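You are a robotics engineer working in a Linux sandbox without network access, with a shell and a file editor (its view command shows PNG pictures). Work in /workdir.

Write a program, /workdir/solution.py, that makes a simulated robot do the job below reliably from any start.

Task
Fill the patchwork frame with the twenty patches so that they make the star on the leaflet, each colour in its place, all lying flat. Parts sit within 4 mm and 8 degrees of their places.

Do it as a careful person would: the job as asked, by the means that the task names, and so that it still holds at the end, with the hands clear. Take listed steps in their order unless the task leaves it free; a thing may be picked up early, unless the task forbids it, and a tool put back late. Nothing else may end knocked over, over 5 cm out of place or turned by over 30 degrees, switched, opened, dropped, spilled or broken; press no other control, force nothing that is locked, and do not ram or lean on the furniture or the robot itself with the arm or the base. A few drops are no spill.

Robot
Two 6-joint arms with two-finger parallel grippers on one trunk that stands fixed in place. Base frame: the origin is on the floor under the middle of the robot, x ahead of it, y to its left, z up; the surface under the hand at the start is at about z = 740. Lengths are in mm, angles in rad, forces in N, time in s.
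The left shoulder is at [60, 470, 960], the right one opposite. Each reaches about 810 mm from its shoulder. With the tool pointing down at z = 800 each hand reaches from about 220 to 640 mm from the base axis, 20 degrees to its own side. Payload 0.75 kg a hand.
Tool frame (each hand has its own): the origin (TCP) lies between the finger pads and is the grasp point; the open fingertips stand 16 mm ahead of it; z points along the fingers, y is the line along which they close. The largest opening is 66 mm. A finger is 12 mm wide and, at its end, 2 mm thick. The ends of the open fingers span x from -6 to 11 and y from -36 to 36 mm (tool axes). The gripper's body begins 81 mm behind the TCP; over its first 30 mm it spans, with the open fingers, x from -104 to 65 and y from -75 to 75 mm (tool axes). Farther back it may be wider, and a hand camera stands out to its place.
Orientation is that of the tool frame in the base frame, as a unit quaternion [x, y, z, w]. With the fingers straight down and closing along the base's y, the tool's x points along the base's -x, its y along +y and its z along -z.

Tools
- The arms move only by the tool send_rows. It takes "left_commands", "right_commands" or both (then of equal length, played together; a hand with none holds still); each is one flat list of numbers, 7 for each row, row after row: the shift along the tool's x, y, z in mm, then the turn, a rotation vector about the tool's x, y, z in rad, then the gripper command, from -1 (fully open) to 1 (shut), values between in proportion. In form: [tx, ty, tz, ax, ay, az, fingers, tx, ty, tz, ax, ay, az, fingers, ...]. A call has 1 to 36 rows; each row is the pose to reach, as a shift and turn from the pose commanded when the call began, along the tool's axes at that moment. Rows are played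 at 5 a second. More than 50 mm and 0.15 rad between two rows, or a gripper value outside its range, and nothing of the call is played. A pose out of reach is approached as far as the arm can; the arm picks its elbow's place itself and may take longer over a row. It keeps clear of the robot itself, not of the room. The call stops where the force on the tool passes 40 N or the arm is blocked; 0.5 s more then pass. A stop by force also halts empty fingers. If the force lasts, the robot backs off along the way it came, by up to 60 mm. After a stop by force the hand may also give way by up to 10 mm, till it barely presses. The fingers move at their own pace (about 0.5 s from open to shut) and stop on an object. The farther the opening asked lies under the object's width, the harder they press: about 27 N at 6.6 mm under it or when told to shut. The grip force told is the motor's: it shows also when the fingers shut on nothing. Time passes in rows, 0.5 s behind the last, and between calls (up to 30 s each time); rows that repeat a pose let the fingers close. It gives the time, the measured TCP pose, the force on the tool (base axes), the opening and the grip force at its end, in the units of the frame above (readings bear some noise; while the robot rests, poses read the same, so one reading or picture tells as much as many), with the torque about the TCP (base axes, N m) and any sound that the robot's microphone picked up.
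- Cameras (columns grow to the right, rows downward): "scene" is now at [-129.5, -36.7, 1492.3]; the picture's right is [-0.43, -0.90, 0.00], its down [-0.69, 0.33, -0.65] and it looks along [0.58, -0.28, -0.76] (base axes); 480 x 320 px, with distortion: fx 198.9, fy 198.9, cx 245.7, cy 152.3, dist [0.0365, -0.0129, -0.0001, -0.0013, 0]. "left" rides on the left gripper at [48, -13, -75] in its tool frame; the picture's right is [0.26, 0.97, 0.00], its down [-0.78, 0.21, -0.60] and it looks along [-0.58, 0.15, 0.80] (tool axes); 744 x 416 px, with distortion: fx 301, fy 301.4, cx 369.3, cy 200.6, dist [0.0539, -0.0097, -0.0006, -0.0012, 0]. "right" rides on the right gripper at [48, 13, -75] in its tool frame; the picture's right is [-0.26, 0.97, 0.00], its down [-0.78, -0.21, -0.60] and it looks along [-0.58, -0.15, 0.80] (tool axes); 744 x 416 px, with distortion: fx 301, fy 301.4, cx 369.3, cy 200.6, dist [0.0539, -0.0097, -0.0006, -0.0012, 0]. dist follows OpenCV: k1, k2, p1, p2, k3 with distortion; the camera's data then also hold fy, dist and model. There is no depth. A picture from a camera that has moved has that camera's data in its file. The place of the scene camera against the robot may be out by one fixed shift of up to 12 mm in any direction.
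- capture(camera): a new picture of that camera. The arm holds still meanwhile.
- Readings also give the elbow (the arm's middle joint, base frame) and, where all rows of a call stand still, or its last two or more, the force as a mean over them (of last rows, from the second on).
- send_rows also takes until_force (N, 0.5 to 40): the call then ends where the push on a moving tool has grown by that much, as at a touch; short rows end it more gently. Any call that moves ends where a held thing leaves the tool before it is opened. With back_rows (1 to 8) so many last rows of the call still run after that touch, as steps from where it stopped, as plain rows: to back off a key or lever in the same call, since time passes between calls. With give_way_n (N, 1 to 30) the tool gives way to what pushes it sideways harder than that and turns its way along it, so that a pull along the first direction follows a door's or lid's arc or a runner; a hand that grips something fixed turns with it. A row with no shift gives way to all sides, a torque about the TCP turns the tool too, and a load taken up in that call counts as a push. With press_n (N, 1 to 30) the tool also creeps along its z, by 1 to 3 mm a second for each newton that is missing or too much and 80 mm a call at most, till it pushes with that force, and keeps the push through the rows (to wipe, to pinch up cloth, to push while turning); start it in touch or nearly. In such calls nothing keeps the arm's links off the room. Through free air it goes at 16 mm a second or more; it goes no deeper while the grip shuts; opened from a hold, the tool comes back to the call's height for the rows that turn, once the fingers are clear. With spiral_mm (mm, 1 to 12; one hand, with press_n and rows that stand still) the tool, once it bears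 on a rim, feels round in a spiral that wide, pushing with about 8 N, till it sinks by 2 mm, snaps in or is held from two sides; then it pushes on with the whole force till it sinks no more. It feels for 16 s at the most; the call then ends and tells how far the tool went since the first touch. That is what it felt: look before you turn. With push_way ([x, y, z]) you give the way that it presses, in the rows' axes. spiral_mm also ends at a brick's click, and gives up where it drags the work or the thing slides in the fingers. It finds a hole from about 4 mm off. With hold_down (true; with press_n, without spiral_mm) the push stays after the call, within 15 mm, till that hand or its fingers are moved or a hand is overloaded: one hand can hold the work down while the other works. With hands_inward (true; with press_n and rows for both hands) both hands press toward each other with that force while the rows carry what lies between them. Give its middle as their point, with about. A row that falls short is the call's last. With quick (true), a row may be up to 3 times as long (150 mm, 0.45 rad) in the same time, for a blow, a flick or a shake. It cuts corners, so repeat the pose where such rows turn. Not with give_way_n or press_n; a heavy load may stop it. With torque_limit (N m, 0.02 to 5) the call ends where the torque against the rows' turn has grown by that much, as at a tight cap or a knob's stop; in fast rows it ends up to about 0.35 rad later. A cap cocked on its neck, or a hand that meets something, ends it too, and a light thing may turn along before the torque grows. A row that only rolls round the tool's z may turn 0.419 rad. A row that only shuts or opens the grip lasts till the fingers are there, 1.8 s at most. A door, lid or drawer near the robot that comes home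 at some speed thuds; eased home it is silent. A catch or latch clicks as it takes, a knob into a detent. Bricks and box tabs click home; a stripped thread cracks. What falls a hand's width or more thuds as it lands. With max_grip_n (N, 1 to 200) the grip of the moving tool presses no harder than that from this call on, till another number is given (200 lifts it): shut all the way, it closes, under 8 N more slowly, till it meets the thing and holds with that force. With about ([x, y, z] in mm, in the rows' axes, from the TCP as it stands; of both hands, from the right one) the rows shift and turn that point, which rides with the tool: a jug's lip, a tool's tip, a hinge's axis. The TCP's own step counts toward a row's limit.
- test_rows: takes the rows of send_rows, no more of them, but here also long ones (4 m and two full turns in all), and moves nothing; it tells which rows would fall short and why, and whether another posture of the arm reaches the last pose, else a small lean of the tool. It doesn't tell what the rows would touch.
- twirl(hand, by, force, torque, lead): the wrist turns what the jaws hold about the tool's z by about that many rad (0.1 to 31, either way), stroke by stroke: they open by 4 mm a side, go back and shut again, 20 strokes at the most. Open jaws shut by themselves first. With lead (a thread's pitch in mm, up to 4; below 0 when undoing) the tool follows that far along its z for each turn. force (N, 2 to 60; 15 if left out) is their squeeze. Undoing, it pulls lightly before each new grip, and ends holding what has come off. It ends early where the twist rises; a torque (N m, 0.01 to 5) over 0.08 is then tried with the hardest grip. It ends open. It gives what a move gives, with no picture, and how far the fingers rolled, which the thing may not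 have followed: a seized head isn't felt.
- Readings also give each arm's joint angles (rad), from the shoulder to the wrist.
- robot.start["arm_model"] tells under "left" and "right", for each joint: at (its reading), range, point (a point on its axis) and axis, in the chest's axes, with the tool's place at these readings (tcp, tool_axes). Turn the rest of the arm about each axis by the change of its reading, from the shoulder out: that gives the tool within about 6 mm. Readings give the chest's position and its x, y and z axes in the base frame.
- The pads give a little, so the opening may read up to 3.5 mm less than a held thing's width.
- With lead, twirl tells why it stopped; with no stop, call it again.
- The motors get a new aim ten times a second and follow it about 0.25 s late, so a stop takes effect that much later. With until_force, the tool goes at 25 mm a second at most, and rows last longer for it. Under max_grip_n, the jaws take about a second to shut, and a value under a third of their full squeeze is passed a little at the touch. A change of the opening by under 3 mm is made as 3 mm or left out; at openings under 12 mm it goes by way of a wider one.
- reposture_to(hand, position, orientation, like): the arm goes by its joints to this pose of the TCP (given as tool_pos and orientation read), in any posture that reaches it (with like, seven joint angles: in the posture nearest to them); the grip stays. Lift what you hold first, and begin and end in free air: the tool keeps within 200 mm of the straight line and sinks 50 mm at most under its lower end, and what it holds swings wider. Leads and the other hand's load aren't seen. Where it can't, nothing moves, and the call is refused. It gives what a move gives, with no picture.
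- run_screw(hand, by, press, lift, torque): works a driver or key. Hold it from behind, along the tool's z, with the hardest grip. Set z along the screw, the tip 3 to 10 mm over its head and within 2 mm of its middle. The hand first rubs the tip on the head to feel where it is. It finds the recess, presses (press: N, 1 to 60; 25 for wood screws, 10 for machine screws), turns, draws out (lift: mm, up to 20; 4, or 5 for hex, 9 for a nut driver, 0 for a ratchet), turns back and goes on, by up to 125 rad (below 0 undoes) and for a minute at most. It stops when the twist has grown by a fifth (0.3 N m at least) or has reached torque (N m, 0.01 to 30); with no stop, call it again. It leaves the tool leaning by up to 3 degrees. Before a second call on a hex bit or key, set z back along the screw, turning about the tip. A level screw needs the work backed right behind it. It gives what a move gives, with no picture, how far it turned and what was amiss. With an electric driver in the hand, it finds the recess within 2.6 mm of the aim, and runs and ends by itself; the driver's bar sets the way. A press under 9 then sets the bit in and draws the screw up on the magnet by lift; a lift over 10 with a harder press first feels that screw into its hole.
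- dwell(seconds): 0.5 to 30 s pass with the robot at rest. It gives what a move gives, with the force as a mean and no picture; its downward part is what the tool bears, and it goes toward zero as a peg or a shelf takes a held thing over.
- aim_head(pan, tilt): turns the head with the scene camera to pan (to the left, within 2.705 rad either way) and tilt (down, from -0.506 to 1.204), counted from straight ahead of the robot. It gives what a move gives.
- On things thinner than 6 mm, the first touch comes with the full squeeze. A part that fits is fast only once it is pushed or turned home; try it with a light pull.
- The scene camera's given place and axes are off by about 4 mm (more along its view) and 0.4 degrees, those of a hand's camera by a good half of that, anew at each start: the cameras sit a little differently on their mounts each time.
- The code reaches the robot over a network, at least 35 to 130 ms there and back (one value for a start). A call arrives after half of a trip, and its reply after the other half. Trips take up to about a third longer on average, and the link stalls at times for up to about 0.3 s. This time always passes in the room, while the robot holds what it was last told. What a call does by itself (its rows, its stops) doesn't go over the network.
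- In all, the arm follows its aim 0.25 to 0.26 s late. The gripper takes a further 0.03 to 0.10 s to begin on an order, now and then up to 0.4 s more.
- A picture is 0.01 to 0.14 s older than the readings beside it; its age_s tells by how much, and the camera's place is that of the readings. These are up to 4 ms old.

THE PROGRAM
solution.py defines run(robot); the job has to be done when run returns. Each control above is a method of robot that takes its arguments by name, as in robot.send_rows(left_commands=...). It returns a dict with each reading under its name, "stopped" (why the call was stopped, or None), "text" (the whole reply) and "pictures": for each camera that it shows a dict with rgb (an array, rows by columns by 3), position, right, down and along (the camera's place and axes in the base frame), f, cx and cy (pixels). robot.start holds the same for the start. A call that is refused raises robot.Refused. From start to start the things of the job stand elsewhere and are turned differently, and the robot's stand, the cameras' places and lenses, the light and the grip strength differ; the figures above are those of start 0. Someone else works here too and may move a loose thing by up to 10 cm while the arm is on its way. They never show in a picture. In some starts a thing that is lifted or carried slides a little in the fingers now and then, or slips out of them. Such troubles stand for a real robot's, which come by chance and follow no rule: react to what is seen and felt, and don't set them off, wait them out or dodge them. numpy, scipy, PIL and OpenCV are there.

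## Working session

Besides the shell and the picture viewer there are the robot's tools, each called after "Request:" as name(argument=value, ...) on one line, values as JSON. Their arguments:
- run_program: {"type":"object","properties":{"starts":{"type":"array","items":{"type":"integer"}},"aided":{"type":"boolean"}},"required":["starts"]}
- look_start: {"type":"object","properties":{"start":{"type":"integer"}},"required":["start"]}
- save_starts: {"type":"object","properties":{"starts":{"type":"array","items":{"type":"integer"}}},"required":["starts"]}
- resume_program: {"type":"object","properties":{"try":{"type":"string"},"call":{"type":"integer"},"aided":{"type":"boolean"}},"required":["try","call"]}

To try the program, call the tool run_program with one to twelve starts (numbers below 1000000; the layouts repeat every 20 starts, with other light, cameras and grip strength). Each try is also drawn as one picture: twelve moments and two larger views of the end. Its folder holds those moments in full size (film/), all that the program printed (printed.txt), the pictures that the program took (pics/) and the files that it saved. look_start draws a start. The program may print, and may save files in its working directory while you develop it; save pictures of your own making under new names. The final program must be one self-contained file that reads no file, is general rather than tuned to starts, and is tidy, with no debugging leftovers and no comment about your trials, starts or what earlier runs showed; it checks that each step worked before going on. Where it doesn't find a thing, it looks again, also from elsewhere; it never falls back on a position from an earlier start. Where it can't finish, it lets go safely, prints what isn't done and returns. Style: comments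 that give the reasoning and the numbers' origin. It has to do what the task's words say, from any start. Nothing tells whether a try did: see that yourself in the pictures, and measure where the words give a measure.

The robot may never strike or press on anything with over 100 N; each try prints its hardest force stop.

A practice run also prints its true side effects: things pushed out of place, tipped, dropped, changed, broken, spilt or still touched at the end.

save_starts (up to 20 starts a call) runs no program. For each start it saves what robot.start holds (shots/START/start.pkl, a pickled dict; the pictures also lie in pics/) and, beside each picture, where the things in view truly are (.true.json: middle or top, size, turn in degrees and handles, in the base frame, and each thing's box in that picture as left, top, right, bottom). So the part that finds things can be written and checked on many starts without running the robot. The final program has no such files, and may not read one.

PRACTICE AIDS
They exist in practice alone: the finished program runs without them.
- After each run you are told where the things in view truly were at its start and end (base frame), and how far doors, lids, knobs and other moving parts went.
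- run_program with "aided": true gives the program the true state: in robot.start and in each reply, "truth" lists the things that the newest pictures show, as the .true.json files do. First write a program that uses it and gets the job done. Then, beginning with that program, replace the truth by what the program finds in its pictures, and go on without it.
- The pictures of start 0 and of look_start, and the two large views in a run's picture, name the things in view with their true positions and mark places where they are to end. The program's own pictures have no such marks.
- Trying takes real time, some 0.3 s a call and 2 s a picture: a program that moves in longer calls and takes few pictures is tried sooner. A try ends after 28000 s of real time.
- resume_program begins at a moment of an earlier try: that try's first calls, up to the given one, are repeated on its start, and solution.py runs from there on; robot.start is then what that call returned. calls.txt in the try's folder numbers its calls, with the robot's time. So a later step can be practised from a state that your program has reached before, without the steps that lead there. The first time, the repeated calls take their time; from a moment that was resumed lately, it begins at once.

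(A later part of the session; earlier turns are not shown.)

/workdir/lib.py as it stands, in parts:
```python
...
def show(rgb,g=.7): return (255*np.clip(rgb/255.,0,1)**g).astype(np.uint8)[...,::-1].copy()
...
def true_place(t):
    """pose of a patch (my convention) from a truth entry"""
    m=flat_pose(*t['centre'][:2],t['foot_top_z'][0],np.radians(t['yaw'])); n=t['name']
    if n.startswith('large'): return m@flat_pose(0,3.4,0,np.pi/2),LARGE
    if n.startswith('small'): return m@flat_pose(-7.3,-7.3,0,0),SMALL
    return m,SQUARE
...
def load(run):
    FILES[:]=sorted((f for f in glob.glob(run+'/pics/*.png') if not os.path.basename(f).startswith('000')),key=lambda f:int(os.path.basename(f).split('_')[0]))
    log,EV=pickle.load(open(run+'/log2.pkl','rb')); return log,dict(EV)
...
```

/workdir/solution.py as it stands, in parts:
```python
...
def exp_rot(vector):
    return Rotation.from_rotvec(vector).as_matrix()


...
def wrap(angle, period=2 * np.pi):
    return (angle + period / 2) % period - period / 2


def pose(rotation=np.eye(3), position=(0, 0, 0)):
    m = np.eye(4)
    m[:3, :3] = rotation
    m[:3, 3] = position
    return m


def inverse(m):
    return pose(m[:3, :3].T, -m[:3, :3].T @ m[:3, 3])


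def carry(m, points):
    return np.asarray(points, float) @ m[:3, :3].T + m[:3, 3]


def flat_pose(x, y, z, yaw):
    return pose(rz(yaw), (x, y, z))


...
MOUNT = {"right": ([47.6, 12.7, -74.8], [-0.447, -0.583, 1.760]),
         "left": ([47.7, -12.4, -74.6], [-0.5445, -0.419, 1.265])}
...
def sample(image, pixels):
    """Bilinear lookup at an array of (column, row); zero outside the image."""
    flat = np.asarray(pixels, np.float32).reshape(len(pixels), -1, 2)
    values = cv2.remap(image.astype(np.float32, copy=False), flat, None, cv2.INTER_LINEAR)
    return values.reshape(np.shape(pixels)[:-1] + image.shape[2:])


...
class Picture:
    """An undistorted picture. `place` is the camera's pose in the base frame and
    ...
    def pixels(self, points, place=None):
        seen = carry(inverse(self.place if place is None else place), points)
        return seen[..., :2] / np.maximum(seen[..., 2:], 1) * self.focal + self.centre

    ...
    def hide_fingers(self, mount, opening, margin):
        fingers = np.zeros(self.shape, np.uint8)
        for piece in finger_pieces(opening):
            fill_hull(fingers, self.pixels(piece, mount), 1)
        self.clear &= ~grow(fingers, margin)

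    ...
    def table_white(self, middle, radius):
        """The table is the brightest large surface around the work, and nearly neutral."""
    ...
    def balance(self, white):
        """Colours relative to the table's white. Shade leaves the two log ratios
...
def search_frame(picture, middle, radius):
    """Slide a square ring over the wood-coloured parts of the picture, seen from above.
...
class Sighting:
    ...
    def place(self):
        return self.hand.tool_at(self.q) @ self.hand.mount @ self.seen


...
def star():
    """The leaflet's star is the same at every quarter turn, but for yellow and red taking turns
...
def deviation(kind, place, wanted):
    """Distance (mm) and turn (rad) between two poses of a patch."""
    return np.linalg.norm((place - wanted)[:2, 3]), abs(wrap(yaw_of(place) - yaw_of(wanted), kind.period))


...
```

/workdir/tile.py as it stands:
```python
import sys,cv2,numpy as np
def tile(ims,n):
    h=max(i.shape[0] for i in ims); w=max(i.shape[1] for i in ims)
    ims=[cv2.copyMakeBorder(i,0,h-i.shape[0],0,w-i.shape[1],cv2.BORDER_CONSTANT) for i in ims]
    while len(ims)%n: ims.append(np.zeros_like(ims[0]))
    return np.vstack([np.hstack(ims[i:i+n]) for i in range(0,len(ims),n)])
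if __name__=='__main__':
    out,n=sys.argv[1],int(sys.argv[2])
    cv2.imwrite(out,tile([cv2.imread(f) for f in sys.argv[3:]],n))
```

Request:
run_program(starts=[612,613,614,615,616,617,618,619,620,621,622,623], aided=false)

```text
start 612: the program ran to its end; ended at 1356 s after 624 calls; force stops 0; side effects: none; picture: runs/025_start612/film.png
truly, at the start (base frame, mm): patchwork frame middle [460.0, -90.0, 748.0], turned -90.0 degrees; square patch middle [483.0, -291.0, 755.0], turned 102.0 degrees; large triangle patch middle [566.0, -392.0, 755.0], turned -83.0 degrees; small triangle patch middle [366.0, -350.0, 755.0], turned -107.0 degrees; small triangle patch middle [334.0, 238.0, 755.0], turned -178.0 degrees; square patch middle [336.0, -288.0, 755.0], turned -174.0 degrees; square patch middle [484.0, 231.0, 755.0], turned 86.0 degrees; large triangle patch middle [555.0, -250.0, 755.0], turned -176.0 degrees; small triangle patch middle [329.0, 167.0, 755.0], turned 87.0 degrees; small triangle patch middle [432.0, -426.0, 755.0], turned 5.0 degrees; square patch middle [400.0, 84.0, 755.0], turned 170.0 degrees; square patch middle [410.0, 235.0, 755.0], turned -91.0 degrees; large triangle patch middle [541.0, 93.0, 755.0], turned -98.0 degrees; small triangle patch middle [408.0, -280.0, 755.0], turned -167.0 degrees; small triangle patch middle [505.0, -416.0, 755.0], turned 13.0 degrees; square patch middle [357.0, -438.0, 755.0], turned -79.0 degrees
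truly, at the end (base frame, mm): patchwork frame middle [460.0, -90.0, 748.0], turned -90.0 degrees; square patch middle [400.0, -29.0, 759.0], turned 180.0 degrees; large triangle patch middle [460.0, -151.0, 759.0], turned -179.0 degrees; small triangle patch middle [439.0, -29.0, 759.0], turned 0.0 degrees; small triangle patch middle [521.0, -110.0, 759.0], turned 0.0 degrees; square patch middle [440.0, -70.0, 759.0], turned -90.0 degrees; square patch middle [521.0, -29.0, 759.0], turned -180.0 degrees; large triangle patch middle [399.0, -90.0, 759.0], turned 90.0 degrees; small triangle patch middle [521.0, -68.0, 759.0], turned -90.0 degrees; small triangle patch middle [439.0, -150.0, 759.0], turned -89.0 degrees; square patch middle [479.0, -69.0, 759.0], turned 90.0 degrees; square patch middle [521.0, -151.0, 759.0], turned -180.0 degrees; large triangle patch middle [521.0, -89.0, 759.0], turned -90.0 degrees; small triangle patch middle [481.0, -150.0, 759.0], turned 179.0 degrees; small triangle patch middle [400.0, -67.0, 759.0], turned -180.0 degrees; square patch middle [481.0, -110.0, 759.0], turned -179.0 degrees
The star is complete.

start 613: the program ran to its end; ended at 1045 s after 511 calls; force stops 0; side effects: none; picture: runs/025_start613/film.png
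truly, at the start (base frame, mm): patchwork frame middle [429.0, -29.0, 748.0], turned -91.0 degrees; square patch middle [492.0, -219.0, 755.0], turned -178.0 degrees; large triangle patch middle [558.0, -353.0, 755.0], turned -91.0 degrees; small triangle patch middle [346.0, -297.0, 755.0], turned -83.0 degrees; small triangle patch middle [326.0, 293.0, 755.0], turned -176.0 degrees; square patch middle [344.0, -219.0, 755.0], turned 178.0 degrees; square patch middle [476.0, 290.0, 755.0], turned 88.0 degrees; large triangle patch middle [558.0, -237.0, 755.0], turned -96.0 degrees; small triangle patch middle [323.0, 222.0, 755.0], turned 89.0 degrees; small triangle patch middle [420.0, -369.0, 755.0], turned -3.0 degrees; square patch middle [453.0, 120.0, 755.0], turned 13.0 degrees; square patch middle [402.0, 293.0, 755.0], turned -90.0 degrees; large triangle patch middle [537.0, 154.0, 755.0], turned -96.0 degrees; small triangle patch middle [416.0, -221.0, 755.0], turned -174.0 degrees; small triangle patch middle [494.0, -369.0, 755.0], turned 5.0 degrees; square patch middle [344.0, -371.0, 755.0], turned -87.0 degrees
truly, at the end (base frame, mm): patchwork frame middle [429.0, -29.0, 748.0], turned -91.0 degrees; square patch middle [367.0, -89.0, 759.0], turned -1.0 degrees; large triangle patch middle [426.0, -90.0, 759.0], turned 179.0 degrees; small triangle patch middle [489.0, -8.0, 759.0], turned -91.0 degrees; small triangle patch middle [450.0, 31.0, 759.0], turned 89.0 degrees; square patch middle [408.0, -7.0, 759.0], turned -91.0 degrees; square patch middle [369.0, 33.0, 759.0], turned 179.0 degrees; large triangle patch middle [368.0, -28.0, 759.0], turned 89.0 degrees; small triangle patch middle [408.0, 31.0, 759.0], turned -1.0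 degrees; small triangle patch middle [487.0, -53.0, 759.0], turned -1.0 degrees; square patch middle [449.0, -9.0, 759.0], turned 89.0 degrees; square patch middle [490.0, 30.0, 759.0], turned 88.0 degrees; large triangle patch middle [490.0, -30.0, 759.0], turned -91.0 degrees; small triangle patch middle [368.0, -50.0, 759.0], turned 89.0 degrees; small triangle patch middle [405.0, -90.0, 759.0], turned -91.0 degrees; square patch middle [449.0, -51.0, 759.0], turned 179.0 degrees
The star is complete.

start 614: the program ran to its end; ended at 1178 s after 591 calls; force stops 0; side effects: none; picture: runs/025_start614/film.png
truly, at the start (base frame, mm): patchwork frame middle [446.0, -197.0, 748.0], turned -84.0 degrees; square patch middle [503.0, -369.0, 755.0], turned -177.0 degrees; large triangle patch middle [585.0, -540.0, 755.0], turned 40.0 degrees; small triangle patch middle [359.0, -450.0, 755.0], turned -82.0 degrees; small triangle patch middle [342.0, 139.0, 755.0], turned -174.0 degrees; square patch middle [355.0, -373.0, 755.0], turned 180.0 degrees; square patch middle [492.0, 141.0, 755.0], turned 90.0 degrees; large triangle patch middle [576.0, -409.0, 755.0], turned -121.0 degrees; small triangle patch middle [342.0, 67.0, 755.0], turned 91.0 degrees; small triangle patch middle [434.0, -521.0, 755.0], turned -2.0 degrees; square patch middle [418.0, -11.0, 755.0], turned 174.0 degrees; square patch middle [418.0, 141.0, 755.0], turned -87.0 degrees; large triangle patch middle [630.0, 110.0, 751.0], turned -96.0 degrees; small triangle patch middle [427.0, -373.0, 755.0], turned -173.0 degrees; small triangle patch middle [508.0, -519.0, 755.0], turned 7.0 degrees; square patch middle [339.0, -508.0, 755.0], turned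 -72.0 degrees
truly, at the end (base frame, mm): patchwork frame middle [445.0, -197.0, 748.0], turned -84.0 degrees; square patch middle [499.0, -132.0, 759.0], turned -174.0 degrees; large triangle patch middle [506.0, -191.0, 759.0], turned -84.0 degrees; small triangle patch middle [473.0, -255.0, 759.0], turned -174.0 degrees; small triangle patch middle [430.0, -259.0, 759.0], turned -83.0 degrees; square patch middle [422.0, -180.0, 759.0], turned -84.0 degrees; square patch middle [392.0, -263.0, 759.0], turned 6.0 degrees; large triangle patch middle [439.0, -136.0, 759.0], turned 6.0 degrees; small triangle patch middle [387.0, -226.0, 759.0], turned 96.0 degrees; small triangle patch middle [459.0, -136.0, 759.0], turned 96.0 degrees; square patch middle [426.0, -219.0, 759.0], turned 6.0 degrees; square patch middle [512.0, -251.0, 759.0], turned -174.0 degrees; large triangle patch middle [451.0, -258.0, 759.0], turned -174.0 degrees; small triangle patch middle [503.0, -170.0, 759.0], turned -85.0 degrees; small triangle patch middle [508.0, -212.0, 759.0], turned 6.0 degrees; square patch middle [466.0, -215.0, 759.0], turned -84.0 degrees
The star is complete.

start 615: the program ran to its end; ended at 1127 s after 554 calls; force stops 0; side effects: none; picture: runs/025_start615/film.png
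truly, at the start (base frame, mm): patchwork frame middle [404.0, -195.0, 748.0], turned -85.0 degrees; square patch middle [442.0, -369.0, 755.0], turned -178.0 degrees; large triangle patch middle [520.0, -535.0, 755.0], turned 165.0 degrees; small triangle patch middle [438.0, -435.0, 755.0], turned -168.0 degrees; small triangle patch middle [292.0, 139.0, 755.0], turned -174.0 degrees; square patch middle [294.0, -369.0, 755.0], turned 178.0 degrees; square patch middle [442.0, 141.0, 755.0], turned 90.0 degrees; large triangle patch middle [508.0, -387.0, 755.0], turned -96.0 degrees; small triangle patch middle [375.0, -15.0, 755.0], turned -62.0 degrees; small triangle patch middle [370.0, -519.0, 755.0], turned -3.0 degrees; square patch middle [512.0, 123.0, 755.0], turned -145.0 degrees; square patch middle [368.0, 141.0, 755.0], turned -87.0 degrees; large triangle patch middle [508.0, 7.0, 755.0], turned -94.0 degrees; small triangle patch middle [366.0, -371.0, 755.0], turned -174.0 degrees; small triangle patch middle [444.0, -519.0, 755.0], turned 5.0 degrees; square patch middle [284.0, -512.0, 755.0], turned 77.0 degrees
truly, at the end (base frame, mm): patchwork frame middle [402.0, -196.0, 748.0], turned -86.0 degrees; square patch middle [456.0, -131.0, 759.0], turned -176.0 degrees; large triangle patch middle [396.0, -135.0, 759.0], turned 5.0 degrees; small triangle patch middle [375.0, -137.0, 759.0], turned 4.0 degrees; small triangle patch middle [384.0, -257.0, 759.0], turned -85.0 degrees; square patch middle [379.0, -179.0, 759.0], turned -85.0 degrees; square patch middle [346.0, -261.0, 759.0], turned -86.0 degrees; large triangle patch middle [462.0, -192.0, 759.0], turned -86.0 degrees; small triangle patch middle [460.0, -171.0, 759.0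], turned -86.0 degrees; small triangle patch middle [417.0, -134.0, 759.0], turned 95.0 degrees; square patch middle [383.0, -218.0, 759.0], turned 5.0 degrees; square patch middle [466.0, -252.0, 759.0], turned -175.0 degrees; large triangle patch middle [341.0, -201.0, 759.0], turned 94.0 degrees; small triangle patch middle [343.0, -223.0, 759.0], turned 94.0 degrees; small triangle patch middle [463.0, -213.0, 759.0], turned 5.0 degrees; square patch middle [423.0, -215.0, 759.0], turned 4.0 degrees
The star is complete.

start 616: the program ran to its end; ended at 1406 s after 682 calls; force stops 0; side effects: none; picture: runs/025_start616/film.png
truly, at the start (base frame, mm): patchwork frame middle [431.0, -124.0, 748.0], turned -89.0 degrees; square patch middle [491.0, -322.0, 755.0], turned -177.0 degrees; large triangle patch middle [563.0, -472.0, 755.0], turned 113.0 degrees; small triangle patch middle [347.0, -403.0, 755.0], turned -82.0 degrees; small triangle patch middle [327.0, 198.0, 755.0], turned -176.0 degrees; square patch middle [343.0, -326.0, 755.0], turned 180.0 degrees; square patch middle [477.0, 197.0, 755.0], turned 89.0 degrees; large triangle patch middle [578.0, -322.0, 755.0], turned 118.0 degrees; small triangle patch middle [325.0, 126.0, 755.0], turned 90.0 degrees; small triangle patch middle [423.0, -474.0, 755.0], turned -2.0 degrees; square patch middle [402.0, 70.0, 755.0], turned 7.0 degrees; square patch middle [403.0, 199.0, 755.0], turned -89.0 degrees; large triangle patch middle [540.0, 62.0, 755.0], turned -95.0 degrees; small triangle patch middle [416.0, -326.0, 755.0], turned -173.0 degrees; small triangle patch middle [497.0, -472.0, 755.0], turned 6.0 degrees; square patch middle [347.0, -477.0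, 755.0], turned -86.0 degrees
truly, at the end (base frame, mm): patchwork frame middle [431.0, -124.0, 748.0], turned -89.0 degrees; square patch middle [370.0, -65.0, 759.0], turned -89.0 degrees; large triangle patch middle [492.0, -123.0, 759.0], turned -89.0 degrees; small triangle patch middle [455.0, -184.0, 759.0], turned -179.0 degrees; small triangle patch middle [452.0, -64.0, 759.0], turned 91.0 degrees; square patch middle [411.0, -104.0, 759.0], turned -89.0 degrees; square patch middle [372.0, -186.0, 759.0], turned -89.0 degrees; large triangle patch middle [370.0, -125.0, 759.0], turned 91.0 degrees; small triangle patch middle [373.0, -148.0, 759.0], turned 91.0 degrees; small triangle patch middle [372.0, -104.0, 759.0], turned -179.0 degrees; square patch middle [413.0, -144.0, 759.0], turned -179.0 degrees; square patch middle [491.0, -62.0, 759.0], turned 1.0 degrees; large triangle patch middle [433.0, -185.0, 759.0], turned -178.0 degrees; small triangle patch middle [492.0, -101.0, 759.0], turned -88.0 degrees; small triangle patch middle [492.0, -145.0, 759.0], turned 1.0 degrees; square patch middle [454.0, -144.0, 759.0], turned -179.0 degrees
The star is complete.

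start 617: the program ran to its end; ended at 1512 s after 713 calls; force stops 0; side effects: none; picture: runs/025_start617/film.png
truly, at the start (base frame, mm): patchwork frame middle [515.0, -85.0, 748.0], turned -93.0 degrees; square patch middle [540.0, -270.0, 755.0], turned 179.0 degrees; large triangle patch middle [599.0, -407.0, 755.0], turned -94.0 degrees; small triangle patch middle [429.0, -341.0, 755.0], turned 29.0 degrees; small triangle patch middle [385.0, 231.0, 755.0], turned -174.0 degrees; square patch middle [404.0, -252.0, 755.0], turned 100.0 degrees; square patch middle [535.0, 235.0, 755.0], turned 90.0 degrees; large triangle patch middle [605.0, -291.0, 755.0], turned -99.0 degrees; small triangle patch middle [385.0, 160.0, 755.0], turned 91.0 degrees; small triangle patch middle [460.0, -416.0, 755.0], turned -6.0 degrees; square patch middle [461.0, 82.0, 755.0], turned 174.0 degrees; square patch middle [461.0, 234.0, 755.0], turned -87.0 degrees; large triangle patch middle [678.0, 210.0, 751.0], turned -98.0 degrees; small triangle patch middle [464.0, -268.0, 755.0], turned -177.0 degrees; small triangle patch middle [534.0, -419.0, 755.0], turned 2.0 degrees; square patch middle [532.0, -358.0, 755.0], turned 96.0 degrees
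truly, at the end (base frame, mm): patchwork frame middle [514.0, -84.0, 748.0], turned -93.0 degrees; square patch middle [450.0, -141.0, 759.0], turned -3.0 degrees; large triangle patch middle [453.0, -81.0, 759.0], turned 87.0 degrees; small triangle patch middle [533.0, -146.0, 759.0], turned 177.0 degrees; small triangle patch middle [539.0, -27.0, 759.0], turned 87.0 degrees; square patch middle [495.0, -62.0, 759.0], turned -3.0 degrees; square patch middle [579.0, -26.0, 759.0], turned 87.0 degrees; large triangle patch middle [512.0, -145.0, 759.0], turned 177.0 degrees; small triangle patch middle [576.0, -66.0, 759.0], turned -93.0 degrees; small triangle patch middle [456.0, -59.0, 759.0], turned 179.0 degrees; square patch middle [536.0, -65.0, 759.0], turned 86.0 degrees; square patch middle [571.0, -148.0, 759.0], turned -93.0 degrees; large triangle patch middle [575.0, -87.0, 759.0], turned -93.0 degrees; small triangle patch middle [453.0, -102.0, 759.0], turned 87.0 degrees; small triangle patch middle [490.0, -142.0, 759.0], turned -93.0 degrees; square patch middle [534.0, -106.0, 759.0], turned 177.0 degrees
The star is complete.

start 618: the program ran to its end; ended at 1023 s after 504 calls; force stops 0; side effects: none; picture: runs/025_start618/film.png
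truly, at the start (base frame, mm): patchwork frame middle [403.0, -195.0, 748.0], turned -93.0 degrees; square patch middle [451.0, -365.0, 755.0], turned -179.0 degrees; large triangle patch middle [514.0, -500.0, 755.0], turned -92.0 degrees; small triangle patch middle [303.0, -440.0, 755.0], turned -85.0 degrees; small triangle patch middle [304.0, 149.0, 755.0], turned -180.0 degrees; square patch middle [303.0, -362.0, 755.0], turned 177.0 degrees; square patch middle [453.0, 137.0, 755.0], turned 84.0 degrees; large triangle patch middle [516.0, -384.0, 755.0], turned -97.0 degrees; small triangle patch middle [297.0, 78.0, 755.0], turned 85.0 degrees; small triangle patch middle [376.0, -514.0, 755.0], turned -4.0 degrees; square patch middle [365.0, -7.0, 755.0], turned 168.0 degrees; square patch middle [379.0, 144.0, 755.0], turned -93.0 degrees; large triangle patch middle [506.0, -2.0, 755.0], turned -99.0 degrees; small triangle patch middle [375.0, -366.0, 755.0], turned -176.0 degrees; small triangle patch middle [450.0, -515.0, 755.0], turned 4.0 degrees; square patch middle [300.0, -514.0, 755.0], turned -88.0 degrees
truly, at the end (base frame, mm): patchwork frame middle [403.0, -195.0, 748.0], turned -93.0 degrees; square patch middle [467.0, -138.0, 759.0], turned 177.0 degrees; large triangle patch middle [408.0, -134.0, 759.0], turned -4.0 degrees; small triangle patch middle [342.0, -213.0, 759.0], turned 88.0 degrees; small triangle patch middle [379.0, -253.0, 759.0], turned -94.0 degrees; square patch middle [384.0, -172.0, 759.0], turned -93.0 degrees; square patch middle [340.0, -252.0, 759.0], turned -93.0 degrees; large triangle patch middle [464.0, -199.0, 759.0], turned -93.0 degrees; small triangle patch middle [421.0, -256.0, 759.0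], turned 176.0 degrees; small triangle patch middle [429.0, -136.0, 759.0], turned 87.0 degrees; square patch middle [427.0, -176.0, 759.0], turned 87.0 degrees; square patch middle [460.0, -259.0, 759.0], turned 177.0 degrees; large triangle patch middle [343.0, -190.0, 759.0], turned 87.0 degrees; small triangle patch middle [465.0, -177.0, 759.0], turned -92.0 degrees; small triangle patch middle [462.0, -221.0, 759.0], turned -3.0 degrees; square patch middle [423.0, -215.0, 759.0], turned -91.0 degrees
The star is complete.

start 619: the program ran to its end; ended at 1290 s after 649 calls; force stops 0; side effects: none; picture: runs/025_start619/film.png
truly, at the start (base frame, mm): patchwork frame middle [428.0, -97.0, 748.0], turned -96.0 degrees; square patch middle [442.0, -269.0, 755.0], turned -178.0 degrees; large triangle patch middle [508.0, -403.0, 755.0], turned -91.0 degrees; small triangle patch middle [296.0, -347.0, 755.0], turned -83.0 degrees; small triangle patch middle [297.0, 230.0, 755.0], turned -176.0 degrees; square patch middle [294.0, -269.0, 755.0], turned 178.0 degrees; square patch middle [446.0, 228.0, 755.0], turned 88.0 degrees; large triangle patch middle [508.0, -287.0, 755.0], turned -96.0 degrees; small triangle patch middle [294.0, 158.0, 755.0], turned 89.0 degrees; small triangle patch middle [370.0, -419.0, 755.0], turned -3.0 degrees; square patch middle [373.0, 106.0, 755.0], turned 174.0 degrees; square patch middle [372.0, 230.0, 755.0], turned -89.0 degrees; large triangle patch middle [446.0, 59.0, 755.0], turned 165.0 degrees; small triangle patch middle [366.0, -271.0, 755.0], turned -174.0 degrees; small triangle patch middle [444.0, -419.0, 755.0], turned 5.0 degrees; square patch middle [276.0,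 -414.0, 755.0], turned -147.0 degrees
truly, at the end (base frame, mm): patchwork frame middle [428.0, -98.0, 748.0], turned -96.0 degrees; square patch middle [374.0, -31.0, 759.0], turned -96.0 degrees; large triangle patch middle [421.0, -159.0, 759.0], turned 174.0 degrees; small triangle patch middle [442.0, -161.0, 759.0], turned 174.0 degrees; small triangle patch middle [455.0, -41.0, 759.0], turned 86.0 degrees; square patch middle [408.0, -77.0, 759.0], turned -96.0 degrees; square patch middle [482.0, -164.0, 759.0], turned -6.0 degrees; large triangle patch middle [367.0, -92.0, 759.0], turned 84.0 degrees; small triangle patch middle [365.0, -115.0, 759.0], turned 84.0 degrees; small triangle patch middle [369.0, -70.0, 759.0], turned 173.0 degrees; square patch middle [405.0, -116.0, 759.0], turned 84.0 degrees; square patch middle [494.0, -44.0, 759.0], turned 85.0 degrees; large triangle patch middle [487.0, -106.0, 759.0], turned -95.0 degrees; small triangle patch middle [411.0, -37.0, 759.0], turned -6.0 degrees; small triangle patch middle [484.0, -126.0, 759.0], turned -6.0 degrees; square patch middle [445.0, -121.0, 759.0], turned 84.0 degrees
The star is complete.

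start 620: the program ran to its end; ended at 1263 s after 616 calls; force stops 0; side effects: none; picture: runs/025_start620/film.png
truly, at the start (base frame, mm): patchwork frame middle [533.0, -149.0, 748.0], turned -88.0 degrees; square patch middle [543.0, -309.0, 755.0], turned 143.0 degrees; large triangle patch middle [608.0, -453.0, 755.0], turned -91.0 degrees; small triangle patch middle [396.0, -397.0, 755.0], turned -83.0 degrees; small triangle patch middle [403.0, 200.0, 755.0], turned -178.0 degrees; square patch middle [395.0, -306.0, 755.0], turned 175.0 degrees; square patch middle [553.0, 193.0, 755.0], turned 86.0 degrees; large triangle patch middle [612.0, -317.0, 755.0], turned 83.0 degrees; small triangle patch middle [398.0, 129.0, 755.0], turned 87.0 degrees; small triangle patch middle [470.0, -469.0, 755.0], turned -3.0 degrees; square patch middle [469.0, 46.0, 755.0], turned 170.0 degrees; square patch middle [479.0, 198.0, 755.0], turned -91.0 degrees; large triangle patch middle [610.0, 56.0, 755.0], turned -97.0 degrees; small triangle patch middle [466.0, -321.0, 755.0], turned -174.0 degrees; small triangle patch middle [544.0, -469.0, 755.0], turned 5.0 degrees; square patch middle [396.0, -459.0, 755.0], turned 141.0 degrees
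truly, at the end (base frame, mm): patchwork frame middle [533.0, -149.0, 748.0], turned -88.0 degrees; square patch middle [470.0, -90.0, 759.0], turned -178.0 degrees; large triangle patch middle [472.0, -150.0, 759.0], turned 92.0 degrees; small triangle patch middle [557.0, -208.0, 759.0], turned -177.0 degrees; small triangle patch middle [552.0, -88.0, 759.0], turned 92.0 degrees; square patch middle [511.0, -128.0, 759.0], turned -88.0 degrees; square patch middle [596.0, -207.0, 759.0], turned -88.0 degrees; large triangle patch middle [535.0, -210.0, 759.0], turned -178.0 degrees; small triangle patch middle [592.0, -125.0, 759.0], turned -88.0 degrees; small triangle patch middle [514.0, -209.0, 759.0], turned -87.0 degrees; square patch middle [552.0, -128.0, 759.0], turned 92.0 degrees; square patch middle [475.0, -212.0, 759.0], turned 93.0 degrees; large triangle patch middle [594.0, -146.0, 759.0], turned -88.0 degrees; small triangle patch middle [473.0, -173.0, 759.0], turned 95.0 degrees; small triangle patch middle [472.0, -129.0, 759.0], turned -178.0 degrees; square patch middle [555.0, -168.0, 759.0], turned 3.0 degrees
The star is complete.

start 621: the program ran to its end; ended at 1117 s after 550 calls; force stops 0; side effects: none; picture: runs/025_start621/film.png
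truly, at the start (base frame, mm): patchwork frame middle [337.0, -74.0, 748.0], turned 92.0 degrees; square patch middle [442.0, -269.0, 755.0], turned -178.0 degrees; large triangle patch middle [508.0, -403.0, 755.0], turned -91.0 degrees; small triangle patch middle [296.0, -347.0, 755.0], turned -83.0 degrees; small triangle patch middle [292.0, 239.0, 755.0], turned -174.0 degrees; square patch middle [294.0, -269.0, 755.0], turned 178.0 degrees; square patch middle [442.0, 241.0, 755.0], turned 90.0 degrees; large triangle patch middle [508.0, -287.0, 755.0], turned -96.0 degrees; small triangle patch middle [292.0, 167.0, 755.0], turned 91.0 degrees; small triangle patch middle [370.0, -419.0, 755.0], turned -3.0 degrees; square patch middle [373.0, 118.0, 755.0], turned 10.0 degrees; square patch middle [368.0, 241.0, 755.0], turned -87.0 degrees; large triangle patch middle [508.0, 107.0, 755.0], turned -94.0 degrees; small triangle patch middle [366.0, -271.0, 755.0], turned -174.0 degrees; small triangle patch middle [438.0, -379.0, 755.0], turned 139.0 degrees; square patch middle [294.0, -421.0, 755.0], turned -87.0 degrees
truly, at the end (base frame, mm): patchwork frame middle [337.0, -74.0, 748.0], turned 92.0 degrees; square patch middle [400.0, -131.0, 759.0], turned 92.0 degrees; large triangle patch middle [277.0, -74.0, 759.0], turned 93.0 degrees; small triangle patch middle [361.0, -133.0, 759.0], turned -178.0 degrees; small triangle patch middle [356.0, -12.0, 759.0], turned 92.0 degrees; square patch middle [316.0, -52.0, 759.0], turned -178.0 degrees; square patch middle [396.0, -11.0, 759.0], turned -178.0 degrees; large triangle patch middle [398.0, -70.0, 759.0], turned -88.0 degrees; small triangle patch middle [313.0, -14.0, 759.0],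 turned 2.0 degrees; small triangle patch middle [317.0, -134.0, 759.0], turned -87.0 degrees; square patch middle [318.0, -93.0, 759.0], turned -178.0 degrees; square patch middle [278.0, -136.0, 759.0], turned 92.0 degrees; large triangle patch middle [339.0, -134.0, 759.0], turned -178.0 degrees; small triangle patch middle [396.0, -49.0, 759.0], turned -88.0 degrees; small triangle patch middle [399.0, -92.0, 759.0], turned 2.0 degrees; square patch middle [359.0, -93.0, 759.0], turned -88.0 degrees
The star is complete.

start 622: the program ran to its end; ended at 1255 s after 606 calls; force stops 0; side effects: none; picture: runs/025_start622/film.png
truly, at the start (base frame, mm): patchwork frame middle [407.0, -151.0, 748.0], turned -90.0 degrees; square patch middle [442.0, -319.0, 755.0], turned -178.0 degrees; large triangle patch middle [508.0, -453.0, 755.0], turned -91.0 degrees; small triangle patch middle [296.0, -397.0, 755.0], turned -83.0 degrees; small triangle patch middle [295.0, 208.0, 755.0], turned 179.0 degrees; square patch middle [280.0, -294.0, 755.0], turned -92.0 degrees; square patch middle [444.0, 194.0, 755.0], turned 84.0 degrees; large triangle patch middle [508.0, -337.0, 755.0], turned -96.0 degrees; small triangle patch middle [287.0, 137.0, 755.0], turned 84.0 degrees; small triangle patch middle [370.0, -469.0, 755.0], turned -3.0 degrees; square patch middle [354.0, 51.0, 755.0], turned 168.0 degrees; square patch middle [371.0, 202.0, 755.0], turned -94.0 degrees; large triangle patch middle [510.0, 36.0, 755.0], turned 69.0 degrees; small triangle patch middle [366.0, -321.0, 755.0], turned -174.0 degrees; small triangle patch middle [435.0, -431.0, 755.0], turned 136.0 degrees; square patch middle [294.0, -471.0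, 755.0], turned -87.0 degrees
truly, at the end (base frame, mm): patchwork frame middle [406.0, -153.0, 748.0], turned -91.0 degrees; square patch middle [467.0, -93.0, 759.0], turned 179.0 degrees; large triangle patch middle [407.0, -92.0, 759.0], turned 0.0 degrees; small triangle patch middle [427.0, -214.0, 759.0], turned 180.0 degrees; small triangle patch middle [384.0, -213.0, 759.0], turned -91.0 degrees; square patch middle [385.0, -132.0, 759.0], turned -1.0 degrees; square patch middle [345.0, -213.0, 759.0], turned 179.0 degrees; large triangle patch middle [467.0, -155.0, 759.0], turned -91.0 degrees; small triangle patch middle [346.0, -175.0, 759.0], turned 89.0 degrees; small triangle patch middle [428.0, -94.0, 759.0], turned 90.0 degrees; square patch middle [386.0, -174.0, 759.0], turned -90.0 degrees; square patch middle [466.0, -214.0, 759.0], turned 89.0 degrees; large triangle patch middle [405.0, -214.0, 759.0], turned 179.0 degrees; small triangle patch middle [467.0, -132.0, 759.0], turned -92.0 degrees; small triangle patch middle [466.0, -175.0, 759.0], turned 0.0 degrees; square patch middle [425.0, -173.0, 759.0], turned -91.0 degrees
The star is complete.

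start 623: the program ran to its end; ended at 1136 s after 523 calls; force stops 0; side effects: none; picture: runs/025_start623/film.png
truly, at the start (base frame, mm): patchwork frame middle [501.0, -35.0, 748.0], turned -76.0 degrees; square patch middle [492.0, -219.0, 755.0], turned -178.0 degrees; large triangle patch middle [558.0, -353.0, 755.0], turned -91.0 degrees; small triangle patch middle [346.0, -297.0, 755.0], turned -83.0 degrees; small triangle patch middle [351.0, 307.0, 755.0], turned -176.0 degrees; square patch middle [325.0, -227.0, 755.0], turned 84.0 degrees; square patch middle [501.0, 304.0, 755.0], turned 88.0 degrees; large triangle patch middle [558.0, -237.0, 755.0], turned -96.0 degrees; small triangle patch middle [349.0, 235.0, 755.0], turned 89.0 degrees; small triangle patch middle [420.0, -369.0, 755.0], turned -3.0 degrees; square patch middle [422.0, 154.0, 755.0], turned 172.0 degrees; square patch middle [427.0, 306.0, 755.0], turned -89.0 degrees; large triangle patch middle [572.0, 140.0, 755.0], turned 66.0 degrees; small triangle patch middle [416.0, -221.0, 755.0], turned -174.0 degrees; small triangle patch middle [494.0, -369.0, 755.0], turned 5.0 degrees; square patch middle [344.0, -371.0, 755.0], turned -87.0 degrees
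truly, at the end (base frame, mm): patchwork frame middle [501.0, -35.0, 748.0], turned -76.0 degrees; square patch middle [457.0, -109.0, 759.0], turned 13.0 degrees; large triangle patch middle [442.0, -50.0, 759.0], turned 104.0 degrees; small triangle patch middle [536.0, -89.0, 759.0], turned -166.0 degrees; small triangle patch middle [508.0, 28.0, 759.0], turned 104.0 degrees; square patch middle [476.0, -20.0, 759.0], turned -167.0 degrees; square patch middle [546.0, 38.0, 759.0], turned -166.0 degrees; large triangle patch middle [515.0, -95.0, 759.0], turned -166.0 degrees; small triangle patch middle [466.0, 18.0, 759.0], turned 14.0 degrees; small triangle patch middle [495.0, -98.0, 759.0], turned -77.0 degrees; square patch middle [516.0, -10.0, 759.0], turned -76.0 degrees; square patch middle [575.0, -80.0, 759.0], turned -77.0 degrees; large triangle patch middle [487.0, 24.0, 759.0], turned 14.0 degrees; small triangle patch middle [449.0, -71.0, 759.0], turned 103.0 degrees; small triangle patch middle [439.0, -28.0, 759.0], turned -165.0 degrees; square patch middle [527.0, -52.0, 759.0], turned 104.0 degrees
The star is complete.
```

```bash
cd /workdir && export OMP_NUM_THREADS=1 OPENBLAS_NUM_THREADS=1; cp -r src src_025; cp solution.py solution_025.py
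cat > ends.txt <<'E'
612 460 -90 -90|400 -29 180|460 -151 -179|439 -29 0|521 -110 0|440 -70 -90|521 -29 -180|399 -90 90|521 -68 -90|439 -150 -89|479 -69 90|521 -151 -180|521 -89 -90|481 -150 179|400 -67 -180|481 -110 -179
613 429 -29 -91|367 -89 -1|426 -90 179|489 -8 -91|450 31 89|408 -7 -91|369 33 179|368 -28 89|408 31 -1|487 -53 -1|449 -9 89|490 30 88|490 -30 -91|368 -50 89|405 -90 -91|449 -51 179
614 445 -197 -84|499 -132 -174|506 -191 -84|473 -255 -174|430 -259 -83|422 -180 -84|392 -263 6|439 -136 6|387 -226 96|459 -136 96|426 -219 6|512 -251 -174|451 -258 -174|503 -170 -85|508 -212 6|466 -215 -84
615 402 -196 -86|456 -131 -176|396 -135 5|375 -137 4|384 -257 -85|379 -179 -85|346 -261 -86|462 -192 -86|460 -171 -86|417 -134 95|383 -218 5|466 -252 -175|341 -201 94|343 -223 94|463 -213 5|423 -215 4
616 431 -124 -89|370 -65 -89|492 -123 -89|455 -184 -179|452 -64 91|411 -104 -89|372 -186 -89|370 -125 91|373 -148 91|372 -104 -179|413 -144 -179|491 -62 1|433 -185 -178|492 -101 -88|492 -145 1|454 -144 -179
617 514 -84 -93|450 -141 -3|453 -81 87|533 -146 177|539 -27 87|495 -62 -3|579 -26 87|512 -145 177|576 -66 -93|456 -59 179|536 -65 86|571 -148 -93|575 -87 -93|453 -102 87|490 -142 -93|534 -106 177
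618 403 -195 -93|467 -138 177|408 -134 -4|342 -213 88|379 -253 -94|384 -172 -93|340 -252 -93|464 -199 -93|421 -256 176|429 -136 87|427 -176 87|460 -259 177|343 -190 87|465 -177 -92|462 -221 -3|423 -215 -91
619 428 -98 -96|374 -31 -96|421 -159 174|442 -161 174|455 -41 86|408 -77 -96|482 -164 -6|367 -92 84|365 -115 84|369 -70 173|405 -116 84|494 -44 85|487 -106 -95|411 -37 -6|484 -126 -6|445 -121 84
620 533 -149 -88|470 -90 -178|472 -150 92|557 -208 -177|552 -88 92|511 -128 -88|596 -207 -88|535 -210 -178|592 -125 -88|514 -209 -87|552 -128 92|475 -212 93|594 -146 -88|473 -173 95|472 -129 -178|555 -168 3
621 337 -74 92|400 -131 92|277 -74 93|361 -133 -178|356 -12 92|316 -52 -178|396 -11 -178|398 -70 -88|313 -14 2|317 -134 -87|318 -93 -178|278 -136 92|339 -134 -178|396 -49 -88|399 -92 2|359 -93 -88
622 406 -153 -91|467 -93 179|407 -92 0|427 -214 180|384 -213 -91|385 -132 -1|345 -213 179|467 -155 -91|346 -175 89|428 -94 90|386 -174 -90|466 -214 89|405 -214 179|467 -132 -92|466 -175 0|425 -173 -91
623 501 -35 -76|457 -109 13|442 -50 104|536 -89 -166|508 28 104|476 -20 -167|546 38 -166|515 -95 -166|466 18 14|495 -98 -77|516 -10 -76|575 -80 -77|487 24 14|449 -71 103|439 -28 -165|527 -52 104
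E
cat > chk.py <<'E'
from lib import *
# colour of each truth entry, from an aided run's survey
log,EV=load('runs/024_start500'); t0=log[0][2]['truth']; s=EV[min(EV)]
T=[x for x in t0 if 'frame' not in x['name']]
names=[min(s['patches'],key=lambda p:np.linalg.norm(p[1][:2,3]-true_place(x)[0][:2,3]))[0] for x in T]; print(names)
for line in open('ends.txt'):
    n,rest=line.split(' ',1); v=[list(map(float,e.split())) for e in rest.split('|')]
    F=flat_pose(*v[0][:2],748,wrap(np.radians(v[0][2]),np.pi/2)); out=[]; used=set()
    for x,name,e in zip(T,names,v[1:]):
        r=inverse(F)@true_place(dict(name=x['name'],centre=e[:2],yaw=e[2],foot_top_z=[748]))[0]
        i,c=min(((i,c) for i,c in enumerate(star()) if c.kind.name==name),key=lambda c:deviation(c[1].kind,r,c[1].place)[0]); used.add(i); out.append(deviation(c.kind,r,c.place))
    d=np.max(out,axis=0); print(n,len(used),'cells, max %.1f mm %.0f deg'%(d[0],np.degrees(d[1])))
E
python3 chk.py
cat > mos.py <<'E'
# finished frames of unaided runs, seen from above: the pictures' own camera data + a frame search
from lib import *
ims=[]
for run in sys.argv[1:]:
    best=None
    for f in sorted(glob.glob(run+'/pics/*.json'),key=lambda f:int(os.path.basename(f).split('_')[0]))[-5:]:
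        told=json.load(open(f)); told['rgb']=cv2.imread(f[:-4]+'png')[...,::-1].copy(); p=Picture(told); side=f[:-5].split('_')[-1]
        p.hide_fingers(pose(exp_rot(MOUNT[side][1]),MOUNT[side][0]),66,3); p.balance(p.table_white(p.place[:2,3],300))
        e=[l for l in open('ends.txt') if l.startswith(run.split('start')[1])][0].split('|')[0].split()
        F,sc=search_frame(p,np.array([float(e[1]),float(e[2])]),40)
        g=np.stack(np.meshgrid(np.arange(105,-105,-.7),np.arange(105,-105,-.7),indexing='ij'),-1); P=carry(F,np.concatenate([g,np.full(g.shape[:2]+(1,),8.)],-1))
        px=p.pixels(P).astype(np.float32); sc=sample(p.clear,px)[30:-30,30:-30].mean()
        if best is None or sc>best[0]: best=(sc,cv2.remap(show(p.colour*230),px[...,0],px[...,1],cv2.INTER_LINEAR))
    cv2.putText(best[1],run.split('start')[1],(4,16),0,.6,(0,0,255),2); ims.append(best[1])
cv2.imwrite('v/a.png',tile(ims,4))
E
python3 mos.py runs/025_*
```

```text
['green', 'cream', 'blue', 'pink', 'red', 'green', 'cream', 'blue', 'pink', 'yellow', 'green', 'cream', 'blue', 'pink', 'red']
612 15 cells, max 2.2 mm 1 deg
613 15 cells, max 3.1 mm 1 deg
614 15 cells, max 2.5 mm 1 deg
615 15 cells, max 2.5 mm 1 deg
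616 15 cells, max 2.7 mm 1 deg
617 15 cells, max 2.3 mm 2 deg
618 15 cells, max 3.0 mm 2 deg
619 15 cells, max 3.1 mm 2 deg
620 15 cells, max 2.2 mm 3 deg
621 15 cells, max 2.7 mm 1 deg
622 15 cells, max 2.1 mm 1 deg
623 15 cells, max 3.0 mm 1 deg
```

View /workdir/v/a.png

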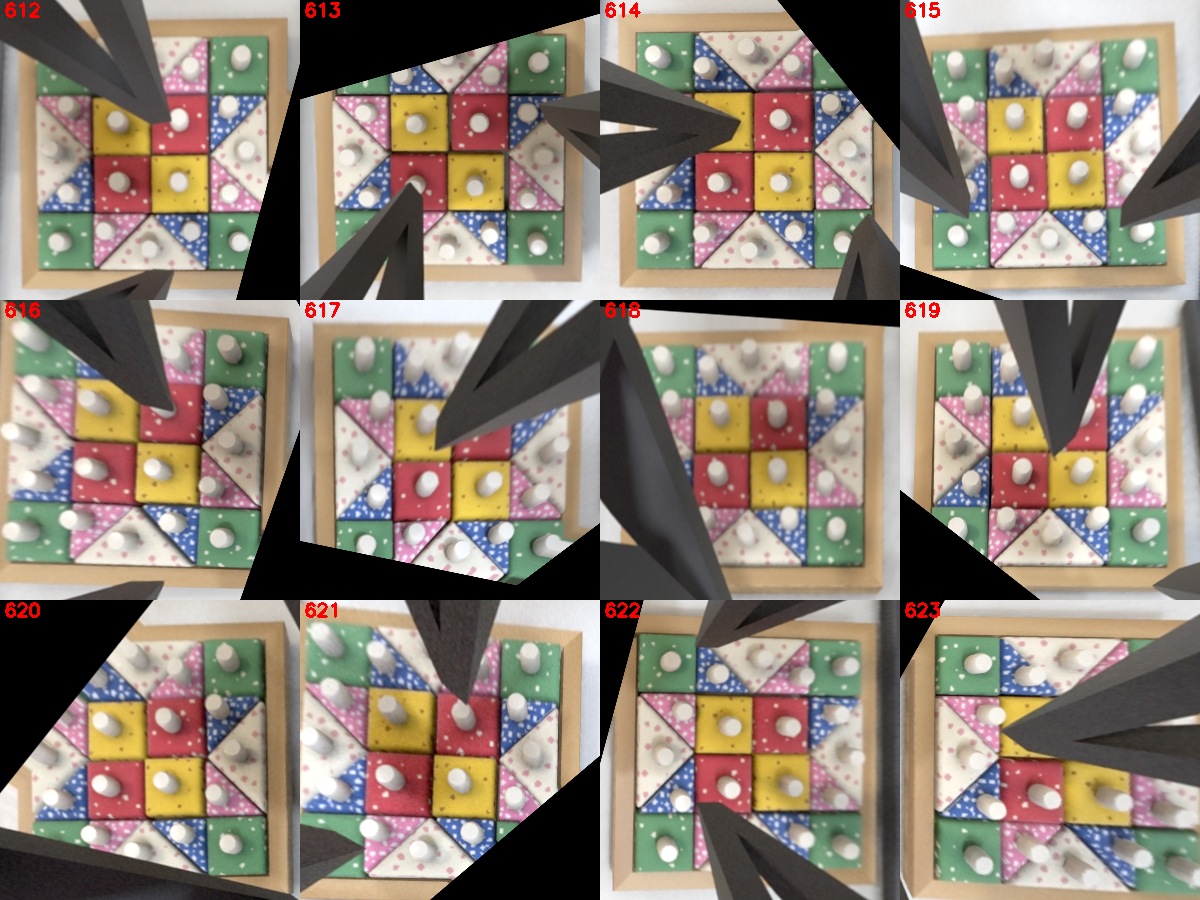

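```bash
cd /workdir; sed -n '130,133p' runs/023_start408/calls.txt | cut -c1-200; for d in runs/025_*; do echo "${d#runs/025_start}: $(grep -vE '^[0-9]+ [0-9.]+ s (capture|send_rows)$' $d/calls.txt | cut -c1-130 | head -4 | tr '\n' ';') $(cat $d/printed.txt | tr '\n' ' ')"; done
```

```text
130 309.9 s capture
131 312.0 s send_rows
132 313.2 s send_rows
133 314.6 s send_rows
612:  The star is complete. 
613:  The star is complete. 
614:  The star is complete. 
615:  The star is complete. 
616:  The star is complete. 
617:  The star is complete. 
618:  The star is complete. 
619:  The star is complete. 
620:  The star is complete. 
621:  The star is complete. 
622:  The star is complete. 
623:  The star is complete. 
```

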